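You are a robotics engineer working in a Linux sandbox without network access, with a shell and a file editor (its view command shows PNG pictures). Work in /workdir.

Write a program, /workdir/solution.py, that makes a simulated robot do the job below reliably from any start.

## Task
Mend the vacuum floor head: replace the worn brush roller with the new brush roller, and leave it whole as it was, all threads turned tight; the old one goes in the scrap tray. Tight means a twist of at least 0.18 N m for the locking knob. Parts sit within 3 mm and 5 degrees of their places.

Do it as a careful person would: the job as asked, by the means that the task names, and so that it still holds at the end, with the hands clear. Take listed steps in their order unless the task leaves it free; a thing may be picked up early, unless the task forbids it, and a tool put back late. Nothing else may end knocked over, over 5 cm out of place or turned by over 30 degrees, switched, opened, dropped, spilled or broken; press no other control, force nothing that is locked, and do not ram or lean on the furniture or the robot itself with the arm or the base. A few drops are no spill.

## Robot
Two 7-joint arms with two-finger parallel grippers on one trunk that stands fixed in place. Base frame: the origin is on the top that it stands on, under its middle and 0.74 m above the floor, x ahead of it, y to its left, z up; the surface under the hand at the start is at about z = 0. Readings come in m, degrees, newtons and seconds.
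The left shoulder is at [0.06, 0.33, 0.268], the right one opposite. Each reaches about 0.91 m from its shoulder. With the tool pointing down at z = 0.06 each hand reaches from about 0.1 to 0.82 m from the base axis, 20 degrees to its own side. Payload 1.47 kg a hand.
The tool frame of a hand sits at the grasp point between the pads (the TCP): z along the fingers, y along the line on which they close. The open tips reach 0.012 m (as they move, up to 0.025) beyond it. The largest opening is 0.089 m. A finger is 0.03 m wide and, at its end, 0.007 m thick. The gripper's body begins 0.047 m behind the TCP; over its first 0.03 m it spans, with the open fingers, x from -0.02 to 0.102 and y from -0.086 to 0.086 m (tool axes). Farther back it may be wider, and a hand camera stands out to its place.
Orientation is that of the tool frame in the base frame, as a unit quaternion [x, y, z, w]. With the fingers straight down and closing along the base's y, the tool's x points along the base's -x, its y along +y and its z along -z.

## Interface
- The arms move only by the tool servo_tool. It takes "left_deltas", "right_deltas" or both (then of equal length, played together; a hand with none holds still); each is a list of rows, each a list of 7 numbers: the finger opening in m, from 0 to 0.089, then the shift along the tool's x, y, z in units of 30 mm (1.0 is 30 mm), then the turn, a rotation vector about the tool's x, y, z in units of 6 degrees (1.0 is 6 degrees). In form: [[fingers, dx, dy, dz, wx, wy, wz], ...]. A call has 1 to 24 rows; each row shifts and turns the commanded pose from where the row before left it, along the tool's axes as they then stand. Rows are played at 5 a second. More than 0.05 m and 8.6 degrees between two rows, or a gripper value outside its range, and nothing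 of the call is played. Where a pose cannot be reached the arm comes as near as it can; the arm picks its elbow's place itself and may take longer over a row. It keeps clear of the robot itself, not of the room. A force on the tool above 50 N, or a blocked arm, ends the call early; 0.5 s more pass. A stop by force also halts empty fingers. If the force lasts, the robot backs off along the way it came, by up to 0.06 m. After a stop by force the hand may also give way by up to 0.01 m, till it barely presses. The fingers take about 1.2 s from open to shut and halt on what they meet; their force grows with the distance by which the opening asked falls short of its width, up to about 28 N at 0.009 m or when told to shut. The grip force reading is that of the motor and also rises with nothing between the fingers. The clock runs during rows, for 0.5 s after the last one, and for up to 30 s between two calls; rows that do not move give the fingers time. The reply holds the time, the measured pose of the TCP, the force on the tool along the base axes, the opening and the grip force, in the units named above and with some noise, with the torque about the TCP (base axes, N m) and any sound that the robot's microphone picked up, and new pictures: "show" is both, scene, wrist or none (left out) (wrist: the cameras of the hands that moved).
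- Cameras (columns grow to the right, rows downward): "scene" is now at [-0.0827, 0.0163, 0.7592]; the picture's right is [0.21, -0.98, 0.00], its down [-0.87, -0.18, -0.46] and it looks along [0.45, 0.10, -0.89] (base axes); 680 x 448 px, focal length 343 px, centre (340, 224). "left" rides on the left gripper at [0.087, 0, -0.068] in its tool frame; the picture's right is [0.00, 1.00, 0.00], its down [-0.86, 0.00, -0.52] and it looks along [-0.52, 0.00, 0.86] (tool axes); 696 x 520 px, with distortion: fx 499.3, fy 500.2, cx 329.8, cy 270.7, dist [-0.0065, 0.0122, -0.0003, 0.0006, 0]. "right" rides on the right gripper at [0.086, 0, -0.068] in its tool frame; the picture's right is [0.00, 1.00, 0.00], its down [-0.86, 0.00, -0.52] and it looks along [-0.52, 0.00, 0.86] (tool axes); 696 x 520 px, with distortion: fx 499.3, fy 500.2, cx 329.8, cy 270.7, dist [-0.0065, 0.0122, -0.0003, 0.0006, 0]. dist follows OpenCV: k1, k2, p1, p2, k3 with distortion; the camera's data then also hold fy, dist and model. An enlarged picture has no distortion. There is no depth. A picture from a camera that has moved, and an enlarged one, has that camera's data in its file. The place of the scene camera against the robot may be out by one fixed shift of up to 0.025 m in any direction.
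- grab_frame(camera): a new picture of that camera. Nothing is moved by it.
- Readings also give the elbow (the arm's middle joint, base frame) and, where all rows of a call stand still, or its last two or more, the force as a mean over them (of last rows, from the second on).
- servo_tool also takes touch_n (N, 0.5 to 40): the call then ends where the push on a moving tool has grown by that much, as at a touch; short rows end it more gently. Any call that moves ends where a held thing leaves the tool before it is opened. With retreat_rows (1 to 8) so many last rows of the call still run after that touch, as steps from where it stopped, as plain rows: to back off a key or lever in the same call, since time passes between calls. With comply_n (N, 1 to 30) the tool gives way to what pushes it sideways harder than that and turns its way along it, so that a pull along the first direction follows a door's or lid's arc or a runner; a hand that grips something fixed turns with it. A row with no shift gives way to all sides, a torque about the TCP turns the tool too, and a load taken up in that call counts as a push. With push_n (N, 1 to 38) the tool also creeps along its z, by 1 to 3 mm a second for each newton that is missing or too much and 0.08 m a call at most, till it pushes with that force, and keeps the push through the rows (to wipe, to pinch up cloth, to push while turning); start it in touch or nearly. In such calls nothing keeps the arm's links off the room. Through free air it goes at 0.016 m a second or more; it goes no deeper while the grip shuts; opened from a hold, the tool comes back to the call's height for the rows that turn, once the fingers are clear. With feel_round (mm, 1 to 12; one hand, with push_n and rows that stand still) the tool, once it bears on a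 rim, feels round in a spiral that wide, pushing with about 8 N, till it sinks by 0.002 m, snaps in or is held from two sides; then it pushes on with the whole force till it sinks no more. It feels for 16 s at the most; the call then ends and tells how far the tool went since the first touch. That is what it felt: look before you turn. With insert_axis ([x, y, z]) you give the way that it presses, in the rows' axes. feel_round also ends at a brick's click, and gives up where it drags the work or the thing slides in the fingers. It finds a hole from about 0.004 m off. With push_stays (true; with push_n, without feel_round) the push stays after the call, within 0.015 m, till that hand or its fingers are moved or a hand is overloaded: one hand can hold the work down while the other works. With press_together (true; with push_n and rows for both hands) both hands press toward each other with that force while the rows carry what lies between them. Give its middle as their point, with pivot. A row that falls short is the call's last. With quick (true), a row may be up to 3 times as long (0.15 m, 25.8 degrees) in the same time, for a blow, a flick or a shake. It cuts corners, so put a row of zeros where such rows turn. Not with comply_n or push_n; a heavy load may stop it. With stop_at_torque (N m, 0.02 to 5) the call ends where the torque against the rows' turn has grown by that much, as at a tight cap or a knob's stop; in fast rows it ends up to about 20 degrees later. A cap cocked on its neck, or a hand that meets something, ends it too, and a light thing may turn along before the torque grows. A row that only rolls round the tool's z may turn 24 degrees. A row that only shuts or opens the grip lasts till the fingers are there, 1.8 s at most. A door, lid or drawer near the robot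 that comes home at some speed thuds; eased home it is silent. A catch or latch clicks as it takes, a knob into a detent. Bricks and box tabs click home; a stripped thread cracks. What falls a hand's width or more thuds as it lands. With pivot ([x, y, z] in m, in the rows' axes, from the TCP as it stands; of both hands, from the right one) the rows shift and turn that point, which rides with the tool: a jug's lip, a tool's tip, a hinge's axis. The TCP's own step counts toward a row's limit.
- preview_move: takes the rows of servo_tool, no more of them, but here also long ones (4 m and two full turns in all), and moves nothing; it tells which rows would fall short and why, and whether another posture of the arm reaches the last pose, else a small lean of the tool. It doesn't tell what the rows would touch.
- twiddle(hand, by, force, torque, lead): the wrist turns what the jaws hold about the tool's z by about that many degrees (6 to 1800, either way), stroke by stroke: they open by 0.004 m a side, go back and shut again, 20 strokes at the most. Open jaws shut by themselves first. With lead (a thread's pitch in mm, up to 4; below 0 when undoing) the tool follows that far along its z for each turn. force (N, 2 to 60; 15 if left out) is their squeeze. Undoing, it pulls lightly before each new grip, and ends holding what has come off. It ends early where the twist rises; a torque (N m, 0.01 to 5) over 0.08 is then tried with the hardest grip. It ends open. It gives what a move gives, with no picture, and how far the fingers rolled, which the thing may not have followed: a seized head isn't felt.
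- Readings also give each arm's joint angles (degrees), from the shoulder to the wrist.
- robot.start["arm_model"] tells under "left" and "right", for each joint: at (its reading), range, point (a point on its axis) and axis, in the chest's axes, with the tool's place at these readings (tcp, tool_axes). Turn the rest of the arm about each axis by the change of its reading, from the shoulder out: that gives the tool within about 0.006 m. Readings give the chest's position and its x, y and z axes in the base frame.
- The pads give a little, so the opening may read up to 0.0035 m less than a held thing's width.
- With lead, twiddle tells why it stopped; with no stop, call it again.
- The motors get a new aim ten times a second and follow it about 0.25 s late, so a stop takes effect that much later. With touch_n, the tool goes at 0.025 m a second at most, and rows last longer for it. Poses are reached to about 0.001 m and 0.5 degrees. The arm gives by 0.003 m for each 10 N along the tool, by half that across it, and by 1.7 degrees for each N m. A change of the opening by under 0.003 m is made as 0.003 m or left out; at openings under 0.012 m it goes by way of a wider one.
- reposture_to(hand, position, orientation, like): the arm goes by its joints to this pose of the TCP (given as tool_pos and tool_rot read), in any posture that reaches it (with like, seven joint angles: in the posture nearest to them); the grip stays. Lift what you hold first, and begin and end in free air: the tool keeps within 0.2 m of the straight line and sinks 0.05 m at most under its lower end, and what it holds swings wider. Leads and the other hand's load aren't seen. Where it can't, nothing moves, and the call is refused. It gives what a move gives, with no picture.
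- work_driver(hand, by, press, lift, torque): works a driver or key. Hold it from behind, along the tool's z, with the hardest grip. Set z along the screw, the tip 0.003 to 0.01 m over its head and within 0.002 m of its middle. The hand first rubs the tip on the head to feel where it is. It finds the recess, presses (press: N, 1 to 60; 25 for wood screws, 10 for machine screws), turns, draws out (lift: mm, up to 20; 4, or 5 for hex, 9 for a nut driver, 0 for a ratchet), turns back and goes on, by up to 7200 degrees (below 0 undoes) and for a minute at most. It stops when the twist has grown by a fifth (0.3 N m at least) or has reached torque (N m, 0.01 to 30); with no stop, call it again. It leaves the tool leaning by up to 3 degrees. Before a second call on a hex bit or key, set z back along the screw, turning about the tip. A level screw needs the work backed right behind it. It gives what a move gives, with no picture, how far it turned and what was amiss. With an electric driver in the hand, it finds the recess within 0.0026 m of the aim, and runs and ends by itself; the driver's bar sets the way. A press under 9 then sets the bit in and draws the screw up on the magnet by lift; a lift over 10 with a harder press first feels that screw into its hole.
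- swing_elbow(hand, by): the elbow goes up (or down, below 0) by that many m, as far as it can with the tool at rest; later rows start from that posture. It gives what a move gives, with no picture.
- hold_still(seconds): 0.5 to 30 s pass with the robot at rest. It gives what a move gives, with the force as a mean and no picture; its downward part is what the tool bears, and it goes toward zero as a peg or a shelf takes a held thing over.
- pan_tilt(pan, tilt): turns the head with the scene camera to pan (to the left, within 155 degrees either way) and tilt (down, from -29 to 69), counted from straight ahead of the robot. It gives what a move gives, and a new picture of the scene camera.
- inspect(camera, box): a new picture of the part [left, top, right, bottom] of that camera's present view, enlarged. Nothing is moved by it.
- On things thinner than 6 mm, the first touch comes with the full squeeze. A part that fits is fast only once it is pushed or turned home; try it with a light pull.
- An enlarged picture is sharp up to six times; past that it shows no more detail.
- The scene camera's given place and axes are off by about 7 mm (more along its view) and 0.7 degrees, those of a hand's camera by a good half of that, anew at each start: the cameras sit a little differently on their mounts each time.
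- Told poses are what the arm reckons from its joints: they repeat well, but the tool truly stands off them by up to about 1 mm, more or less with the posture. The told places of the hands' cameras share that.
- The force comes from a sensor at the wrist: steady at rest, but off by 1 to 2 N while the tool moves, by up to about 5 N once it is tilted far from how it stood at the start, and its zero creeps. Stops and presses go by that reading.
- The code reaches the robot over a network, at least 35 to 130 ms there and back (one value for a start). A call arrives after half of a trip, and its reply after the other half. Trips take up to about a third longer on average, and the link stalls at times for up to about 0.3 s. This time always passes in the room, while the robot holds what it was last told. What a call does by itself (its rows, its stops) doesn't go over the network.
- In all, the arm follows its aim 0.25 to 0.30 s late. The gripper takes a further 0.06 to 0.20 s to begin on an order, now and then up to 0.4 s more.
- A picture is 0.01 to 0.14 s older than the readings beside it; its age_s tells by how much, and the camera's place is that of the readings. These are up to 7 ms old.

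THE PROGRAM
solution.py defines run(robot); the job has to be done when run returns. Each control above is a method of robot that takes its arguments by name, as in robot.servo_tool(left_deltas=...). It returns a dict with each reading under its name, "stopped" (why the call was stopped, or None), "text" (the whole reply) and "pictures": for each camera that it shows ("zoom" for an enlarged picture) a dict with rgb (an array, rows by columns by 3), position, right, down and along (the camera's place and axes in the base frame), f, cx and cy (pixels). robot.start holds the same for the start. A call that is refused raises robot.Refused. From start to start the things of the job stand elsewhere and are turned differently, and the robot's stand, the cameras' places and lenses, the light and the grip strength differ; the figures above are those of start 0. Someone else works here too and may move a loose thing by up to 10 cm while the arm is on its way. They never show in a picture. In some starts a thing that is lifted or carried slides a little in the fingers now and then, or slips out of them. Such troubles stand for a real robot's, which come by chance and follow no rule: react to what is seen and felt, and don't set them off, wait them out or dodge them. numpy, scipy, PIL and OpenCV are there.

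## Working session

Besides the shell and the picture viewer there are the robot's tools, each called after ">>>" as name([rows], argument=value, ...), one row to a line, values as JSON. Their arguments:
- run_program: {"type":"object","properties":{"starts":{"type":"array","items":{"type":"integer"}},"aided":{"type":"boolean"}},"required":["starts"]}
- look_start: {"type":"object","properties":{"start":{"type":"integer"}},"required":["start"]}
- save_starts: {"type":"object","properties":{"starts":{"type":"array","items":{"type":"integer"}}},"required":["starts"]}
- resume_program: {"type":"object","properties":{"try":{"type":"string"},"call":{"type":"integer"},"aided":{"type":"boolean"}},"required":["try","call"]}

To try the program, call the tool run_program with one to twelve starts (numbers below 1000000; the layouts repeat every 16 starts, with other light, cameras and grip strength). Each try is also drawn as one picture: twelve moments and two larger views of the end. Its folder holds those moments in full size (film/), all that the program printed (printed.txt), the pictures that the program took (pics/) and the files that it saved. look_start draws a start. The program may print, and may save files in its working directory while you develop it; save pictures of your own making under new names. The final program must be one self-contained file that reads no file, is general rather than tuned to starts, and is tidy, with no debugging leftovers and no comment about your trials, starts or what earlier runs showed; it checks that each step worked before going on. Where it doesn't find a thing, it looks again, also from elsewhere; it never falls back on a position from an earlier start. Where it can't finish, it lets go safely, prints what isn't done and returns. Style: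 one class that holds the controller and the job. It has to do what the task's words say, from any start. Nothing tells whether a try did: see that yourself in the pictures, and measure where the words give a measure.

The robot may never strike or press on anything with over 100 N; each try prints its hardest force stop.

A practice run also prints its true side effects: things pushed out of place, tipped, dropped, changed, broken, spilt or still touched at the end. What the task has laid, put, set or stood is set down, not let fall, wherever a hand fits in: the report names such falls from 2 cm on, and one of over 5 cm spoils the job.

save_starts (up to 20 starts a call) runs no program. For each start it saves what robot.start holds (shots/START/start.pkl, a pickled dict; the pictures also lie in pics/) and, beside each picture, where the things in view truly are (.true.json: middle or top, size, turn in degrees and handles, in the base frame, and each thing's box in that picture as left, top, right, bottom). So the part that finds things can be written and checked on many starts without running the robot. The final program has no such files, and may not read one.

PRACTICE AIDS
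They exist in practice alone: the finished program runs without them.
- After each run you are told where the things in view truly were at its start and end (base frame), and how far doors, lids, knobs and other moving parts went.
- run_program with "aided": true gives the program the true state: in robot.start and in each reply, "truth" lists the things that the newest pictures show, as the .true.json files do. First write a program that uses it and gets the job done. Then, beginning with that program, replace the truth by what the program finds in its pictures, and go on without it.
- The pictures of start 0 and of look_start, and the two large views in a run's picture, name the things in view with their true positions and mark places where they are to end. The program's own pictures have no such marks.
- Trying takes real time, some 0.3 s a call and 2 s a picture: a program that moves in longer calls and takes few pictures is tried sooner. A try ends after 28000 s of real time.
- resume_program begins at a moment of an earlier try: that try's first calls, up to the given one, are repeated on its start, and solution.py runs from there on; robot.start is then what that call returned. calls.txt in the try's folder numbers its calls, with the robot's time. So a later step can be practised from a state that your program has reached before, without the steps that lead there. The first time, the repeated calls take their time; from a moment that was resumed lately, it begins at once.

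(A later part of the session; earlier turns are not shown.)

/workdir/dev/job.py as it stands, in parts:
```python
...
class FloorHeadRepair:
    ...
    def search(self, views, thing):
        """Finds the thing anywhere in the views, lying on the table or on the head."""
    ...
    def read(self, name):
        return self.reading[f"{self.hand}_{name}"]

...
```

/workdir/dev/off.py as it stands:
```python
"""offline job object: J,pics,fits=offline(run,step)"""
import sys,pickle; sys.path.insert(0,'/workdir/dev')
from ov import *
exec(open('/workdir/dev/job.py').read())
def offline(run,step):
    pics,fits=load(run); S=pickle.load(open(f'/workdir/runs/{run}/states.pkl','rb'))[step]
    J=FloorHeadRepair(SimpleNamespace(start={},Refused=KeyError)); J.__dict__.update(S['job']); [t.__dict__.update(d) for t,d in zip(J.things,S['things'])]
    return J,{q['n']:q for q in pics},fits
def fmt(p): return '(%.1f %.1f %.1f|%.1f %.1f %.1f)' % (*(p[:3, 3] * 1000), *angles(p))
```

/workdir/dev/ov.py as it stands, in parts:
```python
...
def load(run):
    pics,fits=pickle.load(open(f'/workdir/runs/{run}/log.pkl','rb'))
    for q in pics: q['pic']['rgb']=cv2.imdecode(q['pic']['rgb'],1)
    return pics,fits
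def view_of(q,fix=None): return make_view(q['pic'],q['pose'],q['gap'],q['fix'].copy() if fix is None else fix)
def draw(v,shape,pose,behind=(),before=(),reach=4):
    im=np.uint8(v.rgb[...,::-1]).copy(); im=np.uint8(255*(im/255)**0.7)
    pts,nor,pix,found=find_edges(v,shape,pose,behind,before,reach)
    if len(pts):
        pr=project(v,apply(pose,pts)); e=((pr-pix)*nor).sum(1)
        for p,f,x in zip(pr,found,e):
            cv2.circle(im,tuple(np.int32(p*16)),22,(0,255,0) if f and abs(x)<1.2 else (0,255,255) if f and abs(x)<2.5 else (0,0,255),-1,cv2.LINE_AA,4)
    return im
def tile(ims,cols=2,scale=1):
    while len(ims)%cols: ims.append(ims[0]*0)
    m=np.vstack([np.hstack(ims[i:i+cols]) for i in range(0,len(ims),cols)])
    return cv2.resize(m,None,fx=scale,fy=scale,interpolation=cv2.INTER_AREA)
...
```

View /tmp/a.png

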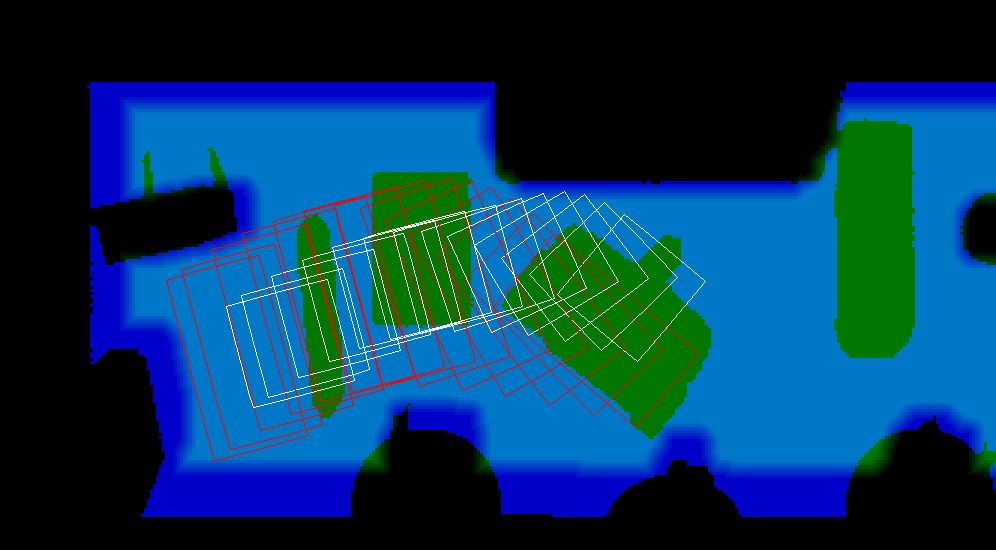

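```bash
cd /workdir; grep -h -i "side effect\|fell\|drop" runs/03[02]_start*/printed.txt | sort | uniq -c | head -20; tail -5 runs/032_start43/printed.txt | cut -c1-300
```

```text
While trying to screw the second locking knob on tight: the fingers didn't close on the second locking knob
The floor head is mended.
```

```bash
cd /workdir && python3 dev/sum.py 032_start41 255 300 | cut -c1-210
```

```text
#255 l n10 {touch_n: 3} (418.8 516.6 36.3|-17.1 -0.5 0.1) e0.5/0.2 F[0.4 0.5 0.4] Mz0 g0.0436 J3,7 15.9,139
short 0.3
#256 l n2 L (418.9 516.6 36.5|-17.1 -0.5 0.1) e0.6/0.2 F[0.5 0.4 0.6] Mz0.01 g0.0436 J3,7 15.9,138.9
fit new R v1 m0.93 (486.3 495.9 19.0|163 0 0) moved 0.9 err [ 0.3 -1.1 1. ]
#257 l n1 (418.9 516.5 36.5|-17.1 -0.5 0.1) e0.6/0.2 F[0.6 0.5 0.5] Mz01 g0.0361 J3,7 15.9,138.9
in_hand (70.3 0 -18.1|0 0.4 -0.1)
> lift new R
#258 l n5 {touch_n: 4.5} (418.7 516.3 61.3|-17.2 -0.3 0.1) e0.5/0.3 F[0.4 0.0 -0.9] Mz0 g0.0361 J3,7 16.4,137.2
#259 l n2 (418.8 516.4 100.0|-17.2 -0.3 0.1) e0.2/0.3 F[0.7 0.3 -0.8] Mz01 g0.0361 J3,7 16.4,135
> hover new R head
#260 l n21 (231.9 226.1 119.8|-111.2 -0.5 0.1) e0.4/0.1 F[0.3 -0.2 -0.7] Mz0 g0.0361 J3,7 25.0,81.2
#261 l n2 L (232.3 226 119.6|-111.2 -0.4 0.2) e0.1/0.2 F[0.2 -0.2 -0.6] Mz0 g0.0361 J3,7 25.0,81.2
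> track_held
fit new R v1 m0.88 (207.7 160.8 100.8|-111.2 0.5 0.1) moved 1.5 err [-0.3 -0.2 -0.2]
in_hand (70.3 0 -18.1|0 0.4 -0.1)
fit head v1 m0.80 (262.6 96.2 0.0|-21.4 0 0) moved 0.7 err [-0.1 -0.2 0. ]
#262 l n2 (218 189 109.7|-111.3 -0.5 0.1) e0.6/0.1 F[0.7 0.3 -1.0] Mz0 g0.0361 J3,7 31.7,88
> lower
#263 l n2 (218 189 72.4|-111.3 -0.4 0.2) e0.6/0.1 F[0.1 0.3 -0.8] Mz0 g0.0361 J3,7 31.1,90.4
#264 l n9 {touch_n: 3} (218.1 189 47.0|-111.3 -0.5 0.1) e0.4/0.1 F[-0.1 0.4 -0.8] Mz01 g0.0361 J3,7 28.0,92.7
short -0.1
> release
#265 l n1 (218.1 189 47.0|-111.2 -0.4 0.2) e0.4/0.2 F[0.3 0.1 0.6] Mz0 g0.044 J3,7 28.0,92.7
#266 l n3 (218.2 188.8 86.8|-111.2 -0.4 0.2) e0.5/0.2 F[0.6 0.0 0.2] Mz01 g0.044 J3,7 25.5,93.4
> confirm new R head
#267 l n5 (232.3 226 189.2|-111.2 -0.6 0.4) e1.0/0.5 F[0.7 0.1 0.2] Mz0 g0.0889 J3,7 13.8,86.8
#268 l n2 L (232.4 225.8 189.0|-111.2 -0.5 0.3) e1.2/0.4 F[0.6 0.1 0.2] Mz0 g0.0889 J3,7 13.9,86.8
fit head v1 m0.88 (263.3 96.2 0.0|-21.2 0 0) moved 0.7 err [ 0.6 -0.2 0. ]
fit new R v1 m0.49 (189.7 115.3 18.6|69 0 0) moved 11.5 err [-3.3 -9.7 -7.4]
fit new R v1 m0.49 (191.9 121.2 22.6|69 0 0) moved 4.3 err [-1.1 -3.8 -3.4]
fit new R v1 m0.48 (189.8 115.5 18.7|69 0 0) moved 8.1 err [-3.2 -9.5 -7.3]
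fit new R v1 m0.60 (191.2 119.2 21.2|69 0 0) moved 17.3 err [-1.8 -5.8 -4.8]
fit new R v1 m0.31 (182.4 96.3 4.7|68.6 0 0) moved 21.5 err [-10.6 -28.7 -21.3]
fit new R v1 m0.48 (189.7 115.4 18.7|69 0 0) moved 35.4 err [-3.3 -9.6 -7.3]
fit new R v1 m0.19 (176.5 81 15.9|68.9 0 0) moved 10.1 err [-16.5 -44. -10.1]
fit new R v1 m0.01 (201.2 145.5 19.3|69 0 0) moved 22.6 err [ 8.2 20.5 -6.7]
!! lay the new roller in its seats: the new R doesnt sit in its place
> let_go
#269 l n1 (232.4 225.8 189.0|-111.2 -0.4 0.4) e1.2/0.4 F[0.6 0.3 0.2] Mz0 g0.0889 J3,7 13.9,86.8
#270 l n1 (232.4 225.8 189.0|-111.2 -0.4 0.4) e0.0/0 F[0.7 0.2 0.3] Mz01 g0.0889 J3,7 13.9,86.8
> seek new R
#271 l n16 (392.3 468.9 420.3|179.7 19.7 -0.2) e2.6/0.4 F[1.0 0.4 0.0] Mz02 g0.0889 J3,7 -24.8,-9.4
#272 l repos n0 (390 469.5 419.7|179.8 20 0) e0.0/0 F[0.9 0.9 0.8] Mz04 g0.0889 J3,7 -0.2,-30.1
#273 r n20 (189.9 102.4 286.8|-91.1 20.4 0) e2.8/0.5 F[0.3 -1.1 0.8] Mz0.01 g0.0889 J3,7 44.0,-41.9
#274 r repos n0 (192 103.1 284.5|-91.3 20 0) e0.0/0 F[-0.2 -0.8 0.8] Mz02 g0.0889 J3,7 1.8,-23.2
#275 r n2 L (192 103.1 285.0|-91.3 20 0) e0.2/0 F[0.0 -0.7 0.7] Mz01 g0.0889 J3,7 1.9,-23.3
#276 r n11 (262.2 134.2 276.1|-171.3 -0.1 -0.2) e0.9/0.3 F[0.1 -0.6 0.3] Mz02 g0.0889 J3,7 5.5,58
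#277 r n2 L (262.6 134.1 275.8|-171.2 -0.1 -0.1) e0.5/0.2 F[0.1 -0.6 0.3] Mz02 g0.0889 J3,7 5.5,57.9
fit new R v2 m0.90 (192.8 125.3 26.4|68.5 -0.4 0) moved 8.5 err [-0.2 0.3 0.4]
fit new R v2 m0.10 (206.6 160 27.5|68.6 1.1 0) moved 12.7 err [13.6 35. 1.5]
fit new R v2 m0.21 (197.9 137.6 28.4|68.7 0.6 0) moved 18.7 err [ 4.9 12.6 2.4]
fit new R v2 m0.89 (192.8 125.3 26.4|68.5 -0.4 0) moved 18.9 err [-0.2 0.3 0.4]
fit new R v2 m0.05 (181.9 96.6 28.9|68.6 0.3 0) moved 11.1 err [-11.1 -28.4 2.9]
fit new R v2 m0.76 (192.8 124.8 25.8|68.6 -1 0) moved 32.5 err [-0.2 -0.2 -0.2]
fit new R v2 m0.90 (192.8 125.4 26.6|68.5 -0.3 0) moved 21.7 err [-0.2 0.4 0.6]
fit new R v2 m0.08 (203.4 151.7 28.2|68.6 0.5 0) moved 20.3 err [10.4 26.7 2.2]
fit new R v2 m0.91 (192.8 125.3 26.3|68.6 -0.3 0) moved 37.6 err [-0.2 0.3 0.3]
fit new R v2 m0.09 (183.8 101.5 28.8|68.6 0.2 0) moved 20 err [ -9.2 -23.5 2.8]
fit new R v2 m0.40 (188.3 112.7 20.5|68.9 -11.5 0) moved 32.4 err [ -4.7 -12.3 -5.5]
fit new R v2 m0.04 (179.2 89.8 25.3|68.7 -2.8 0) moved 23.2 err [-13.8 -35.2 -0.7]
fit new R v2 m0.92 (192.9 125.3 26.3|68.6 -0.4 0) moved 28.7 err [-0.1 0.3 0.3]
fit new R v2 m0.90 (192.8 125.2 26.2|68.6 -0.3 0) moved 2 err [-0.2 0.2 0.2]
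> pick new R
#278 r n9 (228.7 196.9 191.1|-111.9 0.1 0.1) e7.4/0.7 F[-0.3 -0.7 0.2] Mz01 g0.0889 J3,7 8.1,6.2
TEXT [right hand out of reach approached as far as the arm can: row 9 (row 9: the arm would meet the other arm; short by 0.008 m and 1 degrees)]
REFUSED reposture_to it found no way there; nothing moved
#279 r n2 (229 196.7 191.4|-112 0.2 0.1) e7.8/0.9 F[0.1 -0.9 0.1] Mz02 g0.0889 J3,7 8.1,6.2
#280 r n1 (229 196.7 191.4|-112 0.2 0.1) e7.8/0.9 F[0.0 -0.9 0.2] Mz02 g0.0889 J3,7 8.1,6.2
TEXT [right hand out of reach approached as far as the arm can: row 1 (row 1: the arm would meet the other arm; short by 0.008 m and 1 degrees)]
#281 r n2 (229 196.7 191.4|-112 0.2 0.1) e7.8/0.9 F[0.0 -0.8 0.4] Mz02 g0.0889 J3,7 8.1,6.2
#282 r n1 (229 196.7 191.4|-112 0.2 0.1) e7.8/0.9 F[-0.1 -0.9 0.3] Mz02 g0.0889 J3,7 8.1,6.2
TEXT [right hand out of reach approached as far as the arm can: row 1 (row 1: the arm would meet the other arm; short by 0.008 m and 1 degrees)]
#283 r n2 (229 196.7 191.4|-112 0.2 0.1) e7.8/0.9 F[-0.1 -0.9 0.3] Mz02 g0.0889 J3,7 8.1,6.2
#284 r n2 L (229 196.7 191.4|-112 0.2 0.1) e0.0/0 F[0.1 -0.8 0.3] Mz02 g0.0889 J3,7 8.1,6.2
fit head v1 m0.92 (263 96.9 0.0|-21.4 0 0) moved 0.8 err [0.3 0.5 0. ]
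#285 r n5 (209.3 166.5 92.5|-111.5 -0.1 -0.3) e0.4/0.4 F[-0.1 -0.7 -0.2] Mz01 g0.0436 J3,7 8.9,7.2
#286 r n2 L (209.5 166.4 92.8|-111.5 -0.1 -0.3) e0.4/0.4 F[0.0 -0.7 -0.2] Mz01 g0.0436 J3,7 8.9,7.2
fit head v1 m0.90 (263 97.1 0.0|-21.4 0 0) moved 0.2 err [0.3 0.7 0. ]
> lower
#287 r n1 (209 166.4 75.4|-111.5 -0.2 -0.4) e0.6/0.4 F[-0.3 -0.8 0.6] Mz02 g0.0436 J3,7 8.8,7.6
#288 r n10 {touch_n: 3} (209.1 166.5 45.4|-111.5 -0.2 -0.3) e0.5/0.4 F[0.1 -0.5 0.2] Mz01 g0.0436 J3,7 8.5,8.2
short -0.1
#289 r n2 L (209 166.4 45.3|-111.5 -0.1 -0.3) e0.6/0.3 F[0.0 -0.7 0.3] Mz02 g0.0436 J3,7 8.5,8.2
fit head v1 m0.53 (262.8 96 0.0|-21.2 0 0) moved 1.1 err [ 0.1 -0.4 0. ]
fit head v1 m0.53 (262.8 96 0.0|-21.2 0 0) moved 1.1 err [ 0.1 -0.4 0. ]
#290 r n1 (209.1 166.5 45.4|-111.5 -0.1 -0.3) e0.5/0.3 F[0.1 -0.9 0.6] Mz02 g0.0363 J3,7 8.5,8.2
in_hand (46.1 0 -19.3|0 0.1 0.3)
> lift new R
#291 r n5 {touch_n: 4.5} (208.7 166.2 70.6|-111.5 -0.3 -0.1) e0.9/0.4 F[-0.4 -0.3 -1.0] Mz02 g0.0363 J3,7 8.9,8.1
#292 r n2 (209.6 166.7 99.9|-111.5 -0.3 -0.1) e0.4/0.4 F[-0.3 -1.0 -1.3] Mz01 g0.0363 J3,7 9.5,7.6
> hover new R head
#293 r n19 (223.9 203.7 120.1|-111.1 0 -0.3) e0.4/0.1 F[-0.6 -0.7 -1.1] Mz01 g0.0363 J3,7 7.6,6.3
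#294 r n2 L (224 203.3 120.2|-111.2 0 -0.4) e0.3/0.1 F[-0.4 -0.8 -1.2] Mz02 g0.0363 J3,7 7.6,6.3
> track_held
fit new R v1 m1.00 (207.9 162.2 100.6|-111.2 0.2 -0.1) moved 2 err [-0.1 1.2 -0.4]
in_hand (46.1 0 -19.3|0 0.1 0.3)
fit head v1 m0.87 (262.6 97.3 0.0|-21.4 0 0) moved 1.2 err [-0.2 0.9 0. ]
#295 r n2 (209.6 167.7 110.2|-111.7 -0.5 -0.6) e0.3/0.6 F[-0.2 -0.6 -1.1] Mz01 g0.0363 J3,7 8.2,6.6
> lower
#296 r n2 (209.9 168.3 74.7|-111.7 -0.5 -0.5) e1.2/0.5 F[0.2 -0.3 -1.0] Mz02 g0.0363 J3,7 8.1,7.2
#297 r n9 {touch_n: 3} (209.2 167.7 65.9|-111.7 -0.5 -0.5) e17.1/0.5 F[0.0 -0.9 -0.9] Mz02 g0.0363 J3,7 8.1,7.4 STOP5 the force on the tool changed by as much as was aske
short 17.1
> lower
#298 r n1 (209.1 165.9 73.8|-111.1 0.4 -0.3) e0.5/0.5 F[-0.2 -0.5 -1.1] Mz02 g0.0363 J3,7 8.2,7.1
#299 r n9 {touch_n: 3} (209.5 166.4 48.7|-111.2 0.4 -0.3) e0.3/0.5 F[-0.6 -0.5 -1.2] Mz01 g0.0363 J3,7 8.0,7.6
short -0.1
> release
#300 r n1 (209.5 166.5 48.8|-111.2 0.4 -0.3) e0.3/0.5 F[-0.4 -0.5 0.0] Mz01 g0.0444 J3,7 8.0,7.6
```

```bash
cd /workdir && cat /tmp/o.py; cat dev/ov.py | head -60; grep -h "confirm" -A12 runs/03[02]_start*/log.txt | grep "fit new\|fit worn" | awk '{print $2,$6}' | head -0; python3 - <<'E'
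import glob,re
for f in sorted(glob.glob('/workdir/runs/03[02]_start*/log.txt')+glob.glob('/workdir/runs/027_start*/log.txt')):
    L=open(f).read().split('\n'); out=[]
    for i,l in enumerate(L):
        if l.startswith('> confirm'):
            name=l.split()[2]; res=[]
            for m in L[i+1:i+25]:
                if m.startswith(('>','While')): break
                g=re.match(r'  fit (\w+).* m([\d.]+) .*moved ([\d.]+)',m)
                if g and g[1]!='floor': res.append((float(g[2]),float(g[3])))
            if res: out.append(f"{name[:3]} {res[0][0]:.2f}/{res[0][1]:.1f}"+('*' if m.startswith('While') else ''))
    print(f.split('/')[-2][2:].replace('_start','_'),' '.join(out))
E
```

```text
import sys; sys.path.insert(0,'/workdir/dev')
from ov import *
# run name first last : single-view fits of that thing
pics,fits=load(sys.argv[1]); Q={q['n']:q for q in pics}; ims=[]
for spec in sys.argv[2:]:
    name,a,b=spec.split(':')
    for n in sorted({f['n'] for f in fits if int(a)<=f['n']<=int(b) and f['nv']==1 and name in f['name']}):
        f=max([f for f in fits if f['n']==n and name in f['name']],key=lambda f:f['match']); v=view_of(Q[n])
        im=draw(v,f['shape'],f['pose'],f['behind'],f['before']); cv2.putText(im,f"{n} {f['name']} {f['match']:.2f}",(5,22),0,0.8,(255,0,0),2); ims.append(im)
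print(len(ims)); ims=ims[:12]
cv2.imwrite('/tmp/a.png',tile(ims,2 if len(ims)<5 else 3 if len(ims)<10 else 4,1 if len(ims)<5 else 0.75 if len(ims)<10 else 0.6))
"""python3 dev/ov.py run out n[:name] ...  overlays of the last fit that used picture n"""
import sys,pickle; sys.path.insert(0,'/workdir')
exec(open('/workdir/dev/sight.py').read())
def load(run):
    pics,fits=pickle.load(open(f'/workdir/runs/{run}/log.pkl','rb'))
    for q in pics: q['pic']['rgb']=cv2.imdecode(q['pic']['rgb'],1)
    return pics,fits
def view_of(q,fix=None): return make_view(q['pic'],q['pose'],q['gap'],q['fix'].copy() if fix is None else fix)
def draw(v,shape,pose,behind=(),before=(),reach=4):
    im=np.uint8(v.rgb[...,::-1]).copy(); im=np.uint8(255*(im/255)**0.7)
    pts,nor,pix,found=find_edges(v,shape,pose,behind,before,reach)
    if len(pts):
        pr=project(v,apply(pose,pts)); e=((pr-pix)*nor).sum(1)
        for p,f,x in zip(pr,found,e):
            cv2.circle(im,tuple(np.int32(p*16)),22,(0,255,0) if f and abs(x)<1.2 else (0,255,255) if f and abs(x)<2.5 else (0,0,255),-1,cv2.LINE_AA,4)
    return im
def tile(ims,cols=2,scale=1):
    while len(ims)%cols: ims.append(ims[0]*0)
    m=np.vstack([np.hstack(ims[i:i+cols]) for i in range(0,len(ims),cols)])
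    return cv2.resize(m,None,fx=scale,fy=scale,interpolation=cv2.INTER_AREA)
if __name__=='__main__':
    pics,fits=load(sys.argv[1]); ims=[]
    for a in sys.argv[3:]:
        n,_,name=a.partition(':'); n=int(n); i=[k for k,q in enumerate(pics) if q['n']==n][0]; q=pics[i]
        F=[f for f in fits if f['n']>=n and name in f['name']]; F=[f for f in F if f['n']==F[0]['n']]
        f=max(F,key=lambda f:f['match']) if F else None
        v=view_of(q,f.get('fix') if f else None)
        im=draw(v,f['shape'],f['pose'],f.get('behind',()),f.get('before',())) if f else np.uint8(v.rgb[...,::-1]).copy()
        cv2.putText(im,f"{n} {f['name']} {f['match']:.2f}" if f else str(n),(5,20),0,0.6,(255,0,0),2); ims.append(im)
    cv2.imwrite(sys.argv[2],tile(ims,2 if len(ims)<5 else 3,1 if len(ims)<5 else 0.75))
7_0 wor 0.96/1.1 new 0.62/3.0 sol 0.71/0.6 fir 0.98/0.0 sec 0.93/0.4
7_1 wor 0.98/0.2 new 0.45/11.5 sol 0.86/1.1 fir 0.98/0.2 sec 0.98/0.4
7_11 wor 0.98/0.7 new 0.39/4.2 sol 0.69/0.9 fir 0.98/0.2 sec 0.98/0.6
7_12 wor 0.87/2.3 new 0.77/0.9 sol 0.89/0.9 fir 0.92/0.6 sec 0.94/1.2
7_14 wor 0.77/3.8 new 0.62/1.1 sol 0.85/0.4 fir 0.98/0.6
7_2 wor 0.96/0.4 new 0.72/0.7 sol 0.70/0.9 fir 0.97/0.7 sec 0.97/1.8
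7_3 wor 0.62/2.5 new 0.77/1.7 sol 0.88/0.9 fir 0.84/0.4 sec 0.93/1.4
7_4 wor 0.98/0.5 new 0.86/1.9 sol 0.71/0.7
7_5 wor 0.94/0.6 new 0.80/1.0 sol 0.98/1.2 fir 0.92/0.6 sec 0.98/0.9
7_6 wor 0.77/6.1 new 0.71/0.7 sol 0.91/0.9 fir 0.92/0.1 sec 0.98/0.8
7_7 wor 0.75/5.2 new 0.81/2.3 sol 0.96/0.1 fir 0.92/1.3 sec 0.97/0.3
7_8 wor 0.90/1.0 new 0.74/0.7 sol 0.97/1.0 fir 0.97/0.8 sec 0.98/0.7
0_17 wor 0.90/1.4 new 0.29/6.7 sol 0.86/0.4 fir 0.97/1.3 sec 0.98/1.0
0_18 wor 0.98/0.3 new 0.84/1.7 sol 0.70/0.4 fir 0.89/0.6 sec 0.92/1.1
0_19 wor 0.78/5.2 new 0.76/1.8 sol 0.69/0.6 fir 0.98/0.3 sec 0.92/0.2
0_21 wor 0.90/0.5 new 0.67/1.2 sol 0.96/1.1 fir 0.93/0.6 sec 0.98/1.0
0_22 wor 0.96/0.7* new 0.62/3.1 sol 0.95/0.3 fir 0.92/0.9 sec 0.98/0.3
0_23 wor 0.88/0.5 new 0.76/1.0 sol 1.00/0.8 fir 0.98/0.9 sec 0.98/1.2
0_24 wor 0.79/3.5 new 0.73/1.0 sol 0.98/0.6 fir 0.90/0.4 sec 0.98/0.7
0_26 wor 0.96/0.3 new 0.81/0.5 sol 0.92/0.5 fir 0.87/0.6 sec 0.98/1.0
0_27 wor 0.96/0.7 new 0.65/0.6
0_28 wor 0.88/1.4 new 0.79/0.7 sol 0.90/0.8 fir 0.98/0.8 sec 0.90/0.2
0_29 wor 0.51/1.6 new 0.62/0.9 sol 0.95/0.8 fir 0.97/0.0 sec 0.92/0.2
0_30 wor 0.87/2.0 new 0.77/0.8 sol 0.99/0.7 fir 0.98/0.8 sec 0.98/1.3
2_32 wor 0.79/0.3 new 0.43/4.4* new 0.51/1.4 sol 0.90/0.8 fir 0.98/0.4 sec 0.97/0.5
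2_33 wor 0.98/0.7 new 0.91/2.3 sol 0.85/1.1 fir 0.89/1.3 sec 0.98/0.8
2_34 
2_35 wor 0.93/0.7 new 0.81/1.9 sol 0.69/0.6 fir 0.98/0.1
2_36 wor 0.96/3.3* new 0.46/1.6 sol 0.86/0.7 fir 0.98/0.6 sec 0.98/0.0
2_38 wor 0.64/0.5 new 0.55/1.0 sol 0.93/0.6 fir 0.92/1.0
2_40 wor 0.82/4.0 new 0.55/0.7 sol 0.98/0.6 fir 0.98/0.0 sec 0.97/1.2
2_41 wor 0.97/0.6 new 0.49/11.5* new 0.52/0.7 sol 0.93/0.5 fir 0.98/0.6 sec 0.93/1.2
2_42 new 0.72/0.8 sol 0.98/0.9 fir 0.87/0.5 sec 0.92/0.4
2_43 wor 0.97/0.7 new 0.55/0.6 sol 0.91/0.4 fir 0.98/0.0 sec 0.97/1.4
2_46 wor 0.98/0.9 new 0.75/1.4 sol 0.81/0.4 fir 0.98/0.1 sec 0.97/0.6
2_47 wor 0.88/0.3 new 0.70/0.8 sol 0.87/0.8 fir 0.98/1.1 sec 0.97/1.3
```

```bash
cd /workdir && cat > /tmp/t10.py <<'E'
exec(open('/workdir/dev/off.py').read())
import re
ims=[]
for run in ('032_start41','027_start1','030_start17','032_start32','027_start11','032_start36'):
    L=open(f'runs/{run}/log.txt').read(); i=L.index('> confirm new'); n=int(re.search(r"#(\d+) [^\n]*show",L[i:])[1])
    pics,fits=load(run); Q={q['n']:q for q in pics}; v=view_of(Q[n]); f=[f for f in fits if f['n']==n and 'new' in f['name']][0]
    im=draw(v,f['shape'],f['start'],f['behind'],f['before']); cv2.putText(im,f"{run} {n}",(5,22),0,0.8,(255,0,0),2); ims.append(im[:400,130:560])
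cv2.imwrite('/tmp/a.png',tile(ims,3,1.1))
E
python3 /tmp/t10.py
```

```text
(no output)
```

View /tmp/a.png

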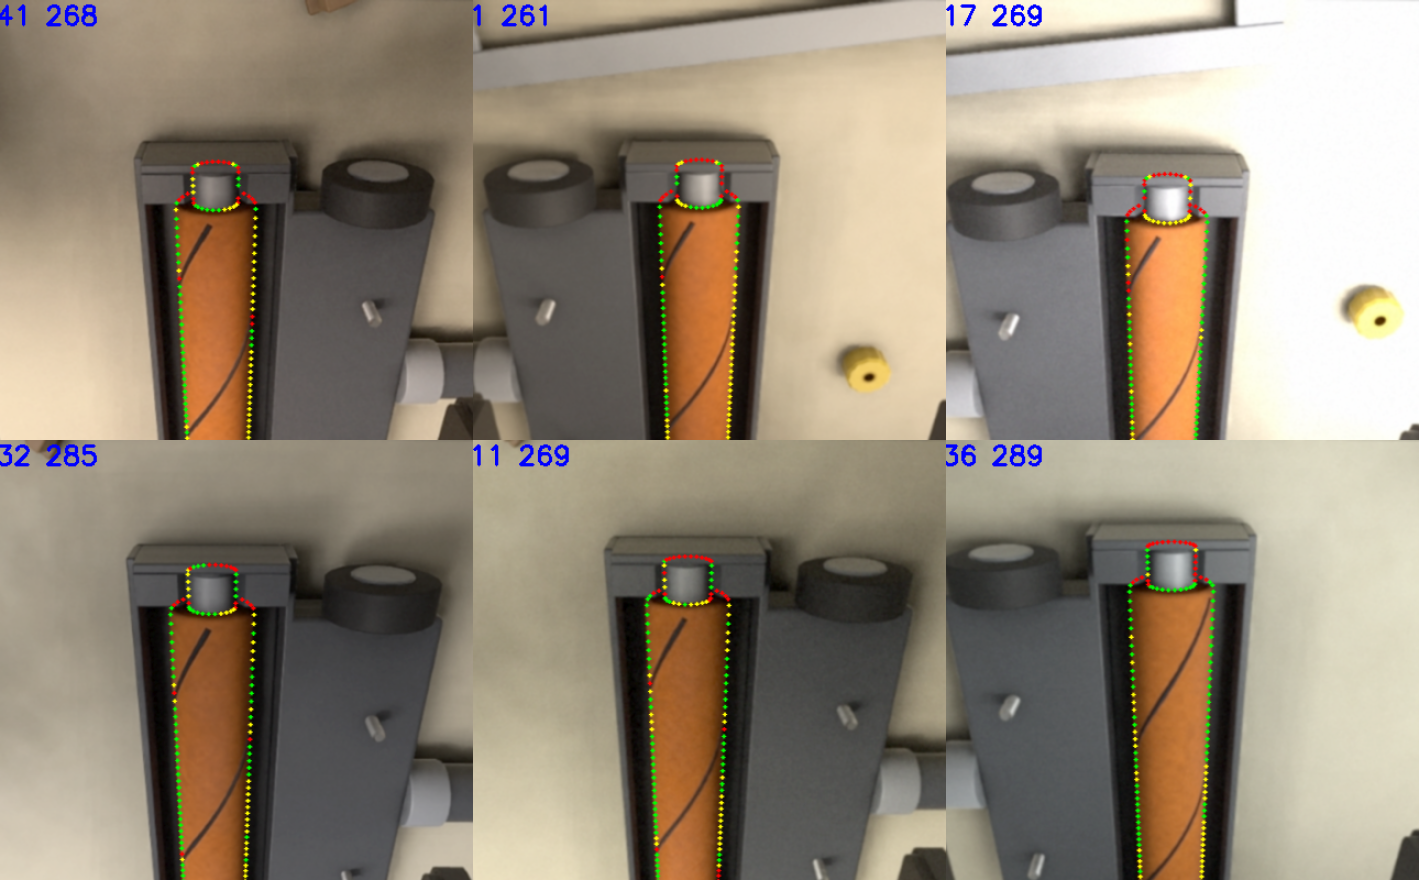

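```bash
cd /workdir && python3 dev/sum.py 032_start41 300 345 | grep -v "^fit new R v2" | cut -c1-250 | head -70; grep "^While" runs/032_start41/log.txt | cut -c1-250
```

```text
#300 r n1 (209.5 166.5 48.8|-111.2 0.4 -0.3) e0.3/0.5 F[-0.4 -0.5 0.0] Mz01 g0.0444 J3,7 8.0,7.6
#301 r n3 (208.9 166.1 88.8|-111.1 0.4 -0.3) e0.5/0.5 F[-0.2 -0.7 0.3] Mz02 g0.0444 J3,7 8.9,7
> confirm new R head
#302 r n5 (219.2 189.8 154.5|-111.1 0.7 -0.2) e38.3/0.8 F[-0.2 -0.1 1.5] Mz0 g0.0889 J3,7 9.7,6.3 STOP5 the arm was blocked (arm near the other arm); the commanded
!! lay the new roller in its seats: STOP5 the arm was blocked (arm near the other arm); the commanded pose is now the measured one
> let_go
#303 r n1 (218.7 188.7 151.9|-111.1 0.4 -0.3) e2.9/0.4 F[-0.2 -0.6 0.4] Mz01 g0.0889 J3,7 9.7,6.3
#304 r n1 (218.1 188.4 170.2|-111.1 0.4 -0.4) e0.7/0.1 F[-0.2 -0.4 0.2] Mz01 g0.0889 J3,7 10.0,6.2
> seek new R
#305 r n11 (191.1 102.1 284.7|-91.7 20.3 0) e1.6/0.4 F[0.0 -0.8 0.6] Mz0 g0.0889 J3,7 14.1,-27.4
#306 r n2 L (191.6 102.2 284.7|-91.7 20.3 0) e1.2/0.4 F[0.1 -0.7 0.6] Mz0 g0.0889 J3,7 14.0,-27.6
#307 r n11 (262.8 133.9 275.9|-171.4 0.1 -0.2) e0.7/0.3 F[0.2 -0.7 0.0] Mz02 g0.0889 J3,7 19.3,59.2
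#308 r n2 L (263.1 133.7 275.8|-171.4 0.1 -0.2) e0.7/0.3 F[0.2 -0.7 0.2] Mz02 g0.0889 J3,7 19.3,59.2
> pick new R
#309 r n9 (228.9 198.1 191.3|-112.4 0.1 -0.1) e7.7/1 F[0.5 -0.4 0.2] Mz01 g0.0889 J3,7 19.6,9.4
TEXT [right hand out of reach approached as far as the arm can: row 9 (row 9: the arm would meet the other arm; short by 0.008 m and 1 degrees)]
REFUSED reposture_to it found no way there; nothing moved
#310 r n2 (229 198 191.3|-112.4 0.1 -0.1) e7.9/1 F[0.2 -0.7 0.2] Mz02 g0.0889 J3,7 19.6,9.4
#311 r n1 (229 198 191.4|-112.4 0.1 -0.1) e7.9/1 F[0.3 -0.5 0.2] Mz01 g0.0889 J3,7 19.6,9.4
TEXT [right hand out of reach approached as far as the arm can: row 1 (row 1: the arm would meet the other arm; short by 0.008 m and 1 degrees)]
#312 r n2 (229 198 191.3|-112.4 0.1 -0.1) e7.9/1 F[0.2 -0.6 0.2] Mz01 g0.0889 J3,7 19.6,9.4
#313 r n1 (229 198 191.3|-112.4 0.1 -0.1) e7.9/1 F[0.2 -0.7 0.2] Mz01 g0.0889 J3,7 19.6,9.4
TEXT [right hand out of reach approached as far as the arm can: row 1 (row 1: the arm would meet the other arm; short by 0.008 m and 1 degrees)]
#314 r n2 (229 198 191.3|-112.4 0.1 -0.1) e7.9/1 F[0.2 -0.6 0.0] Mz01 g0.0889 J3,7 19.6,9.4
#315 r n2 L (229 198 191.3|-112.4 0.1 -0.1) e0.0/0 F[0.2 -0.6 0.2] Mz01 g0.0889 J3,7 19.6,9.4
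fit head v1 m0.92 (263.1 97.5 0.0|-21.5 0 0) moved 0.6 err [0.4 0.1 0. ]
#316 r n5 (209.3 166.5 92.2|-111.5 0.1 -0.1) e0.7/0.1 F[-0.1 -0.3 0.0] Mz01 g0.044 J3,7 19.4,11.2
#317 r n2 L (209.3 166.5 92.5|-111.5 0.1 -0.1) e0.6/0.1 F[-0.2 -0.2 0.0] Mz01 g0.044 J3,7 19.4,11.1
fit head v1 m0.90 (263.1 97.7 0.0|-21.5 0 0) moved 0.2 err [0.4 0.3 0. ]
> lower
#318 r n1 (209.8 167.5 75.5|-111.5 0.1 -0.1) e0.5/0.1 F[-0.3 -0.1 0.0] Mz01 g0.044 J3,7 18.9,11.8
#319 r n10 {touch_n: 3} (209.3 167.4 45.7|-111.5 0.1 -0.1) e0.7/0.1 F[0.0 -0.6 0.1] Mz01 g0.044 J3,7 17.9,13.1
short 0.2
#320 r n2 L (209.4 167.4 45.7|-111.5 0.1 -0.1) e0.6/0.1 F[0.0 -0.7 0.2] Mz01 g0.044 J3,7 17.9,13.1
fit head v1 m0.51 (263.1 96.2 0.0|-21.3 0 0) moved 1.5 err [ 0.4 -1.2 0. ]
fit head v1 m0.51 (263.1 96.2 0.0|-21.3 0 0) moved 1.5 err [ 0.4 -1.2 0. ]
#321 r n1 (209.4 167.4 45.8|-111.5 0.1 -0.1) e0.6/0.1 F[-0.1 -0.6 0.5] Mz0 g0.0363 J3,7 17.9,13.1
in_hand (46.8 0 -19.6|0 -0.1 0.1)
> lift new R
#322 r n5 {touch_n: 4.5} (209.6 167.2 70.5|-111.5 0.2 -0.1) e0.3/0.3 F[-0.1 -0.6 -1.0] Mz01 g0.0363 J3,7 18.9,12.1
#323 r n2 (209.2 167.3 100.1|-111.5 -0.1 0.1) e0.7/0.1 F[-0.2 -0.6 -1.8] Mz01 g0.0363 J3,7 19.8,11.3
> hover new R head
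#324 r n19 (224.9 204.2 119.5|-111.6 -0.1 0.1) e0.6/0.4 F[-0.1 -0.7 -1.3] Mz02 g0.0363 J3,7 20.0,11.5
#325 r n2 L (224.5 204.3 119.7|-111.5 -0.1 0.1) e0.5/0.3 F[-0.3 -0.5 -1.1] Mz01 g0.0363 J3,7 20.1,11.5
> track_held
fit new R v1 m1.00 (208.3 162.9 100.1|-111.5 -0.1 0.2) moved 2.4 err [0.3 0.9 0.1]
in_hand (44.4 0 -19.6|0 0 0.1)
fit head v1 m0.89 (262.9 97.6 0.0|-21.5 0 0) moved 1.4 err [0.1 0.2 0. ]
#326 r n2 (208.6 166.6 110.3|-111.5 -0.1 0.1) e0.9/0.2 F[0.1 -0.3 -1.4] Mz01 g0.0363 J3,7 21.0,11.2
> lower
#327 r n2 (209.5 167.2 74.6|-111.5 -0.1 0.1) e1.0/0.2 F[0.0 -0.7 -1.1] Mz02 g0.0363 J3,7 20.0,12.7
#328 r n9 {touch_n: 3} (209.6 166.8 49.0|-111.5 -0.1 0.1) e0.5/0.2 F[0.1 -0.6 -1.1] Mz01 g0.0363 J3,7 19.1,13.8
short -0.1
> release
#329 r n1 (208.5 166.4 48.9|-111.5 -0.1 0.1) e0.9/0.2 F[0.1 -0.3 0.1] Mz01 g0.0444 J3,7 19.1,13.9
#330 r n3 (209 166.7 88.5|-111.5 -0.1 0.1) e0.8/0.2 F[-0.1 -0.1 -0.1] Mz01 g0.0444 J3,7 20.7,12.2
> confirm new R head
#331 r n5 (219.9 191.5 156.6|-111.5 0.3 0.1) e35.8/0.4 F[0.0 -0.3 1.2] Mz0 g0.0889 J3,7 21.8,10.5 STOP5 the arm was blocked (arm near the other arm); the commanded
!! lay the new roller in its seats: STOP5 the arm was blocked (arm near the other arm); the commanded pose is now the measured one
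> let_go
#332 r n1 (219.1 190 153.7|-111.5 0.1 0.1) e3.4/0.3 F[-0.2 -0.5 -0.2] Mz01 g0.0889 J3,7 21.8,10.5
#333 r n1 (219.1 190.1 170.1|-111.5 0.1 0.1) e0.1/0 F[0.1 0.0 0.4] Mz01 g0.0889 J3,7 22.1,10.1
> seek new R
#334 r n11 (191.5 104.9 285.0|-91.2 20.1 0.2) e1.4/0.2 F[0.2 -0.6 0.3] Mz01 g0.0889 J3,7 24.3,-31.4
#335 r n2 L (192 104.9 285.1|-91.2 20 0.1) e0.9/0.1 F[0.1 -0.6 0.3] Mz01 g0.0889 J3,7 24.2,-31.5
#336 r n11 (262.7 135.9 276.0|-171.4 0.3 0.1) e1.3/0.4 F[0.1 -0.6 0.2] Mz0 g0.0889 J3,7 31.3,60.9
#337 r n2 L (263.1 135.9 276.2|-171.4 0.3 0.1) e0.9/0.4 F[0.0 -0.4 0.1] Mz0 g0.0889 J3,7 31.3,60.7
> pick new R
#338 r n9 (228.5 198.4 190.9|-112.4 -0.2 0) e7.2/0.9 F[-0.1 -0.9 -0.2] Mz01 g0.0889 J3,7 34.6,13.8
TEXT [right hand out of reach approached as far as the arm can: row 9 (row 9: the arm would meet the other arm; short by 0.008 m and 1 degrees)]
While trying to lay the new roller in its seats: the new brush roller doesn't sit in its place
While trying to lay the new roller in its seats: stopped in row 5 (left hand): the arm was blocked (arm near the other arm); the commanded pose is now the measured one
While trying to lay the new roller in its seats: stopped in row 5 (left hand): the arm was blocked (arm near the other arm); the commanded pose is now the measured one
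While trying to lay the new roller in its seats: stopped in row 5 (left hand): the arm was blocked (arm near the other arm); the commanded pose is now the measured one
While trying to lay the new roller in its seats: stopped in row 5 (left hand): the arm was blocked (arm near the other arm); the commanded pose is now the measured one
While trying to lay the new roller in its seats: the new brush roller slipped out of the fingers
While trying to lay the new roller in its seats: the floor head isn't where it was
While letting go: the new brush roller slipped out of the fingers
While trying to lay the new roller in its seats: the new brush roller slipped out of the fingers
While trying to screw the first locking knob on tight: the first locking knob slipped out of the fingers
While trying to screw the first locking knob on tight: it doesn't take the thread
```

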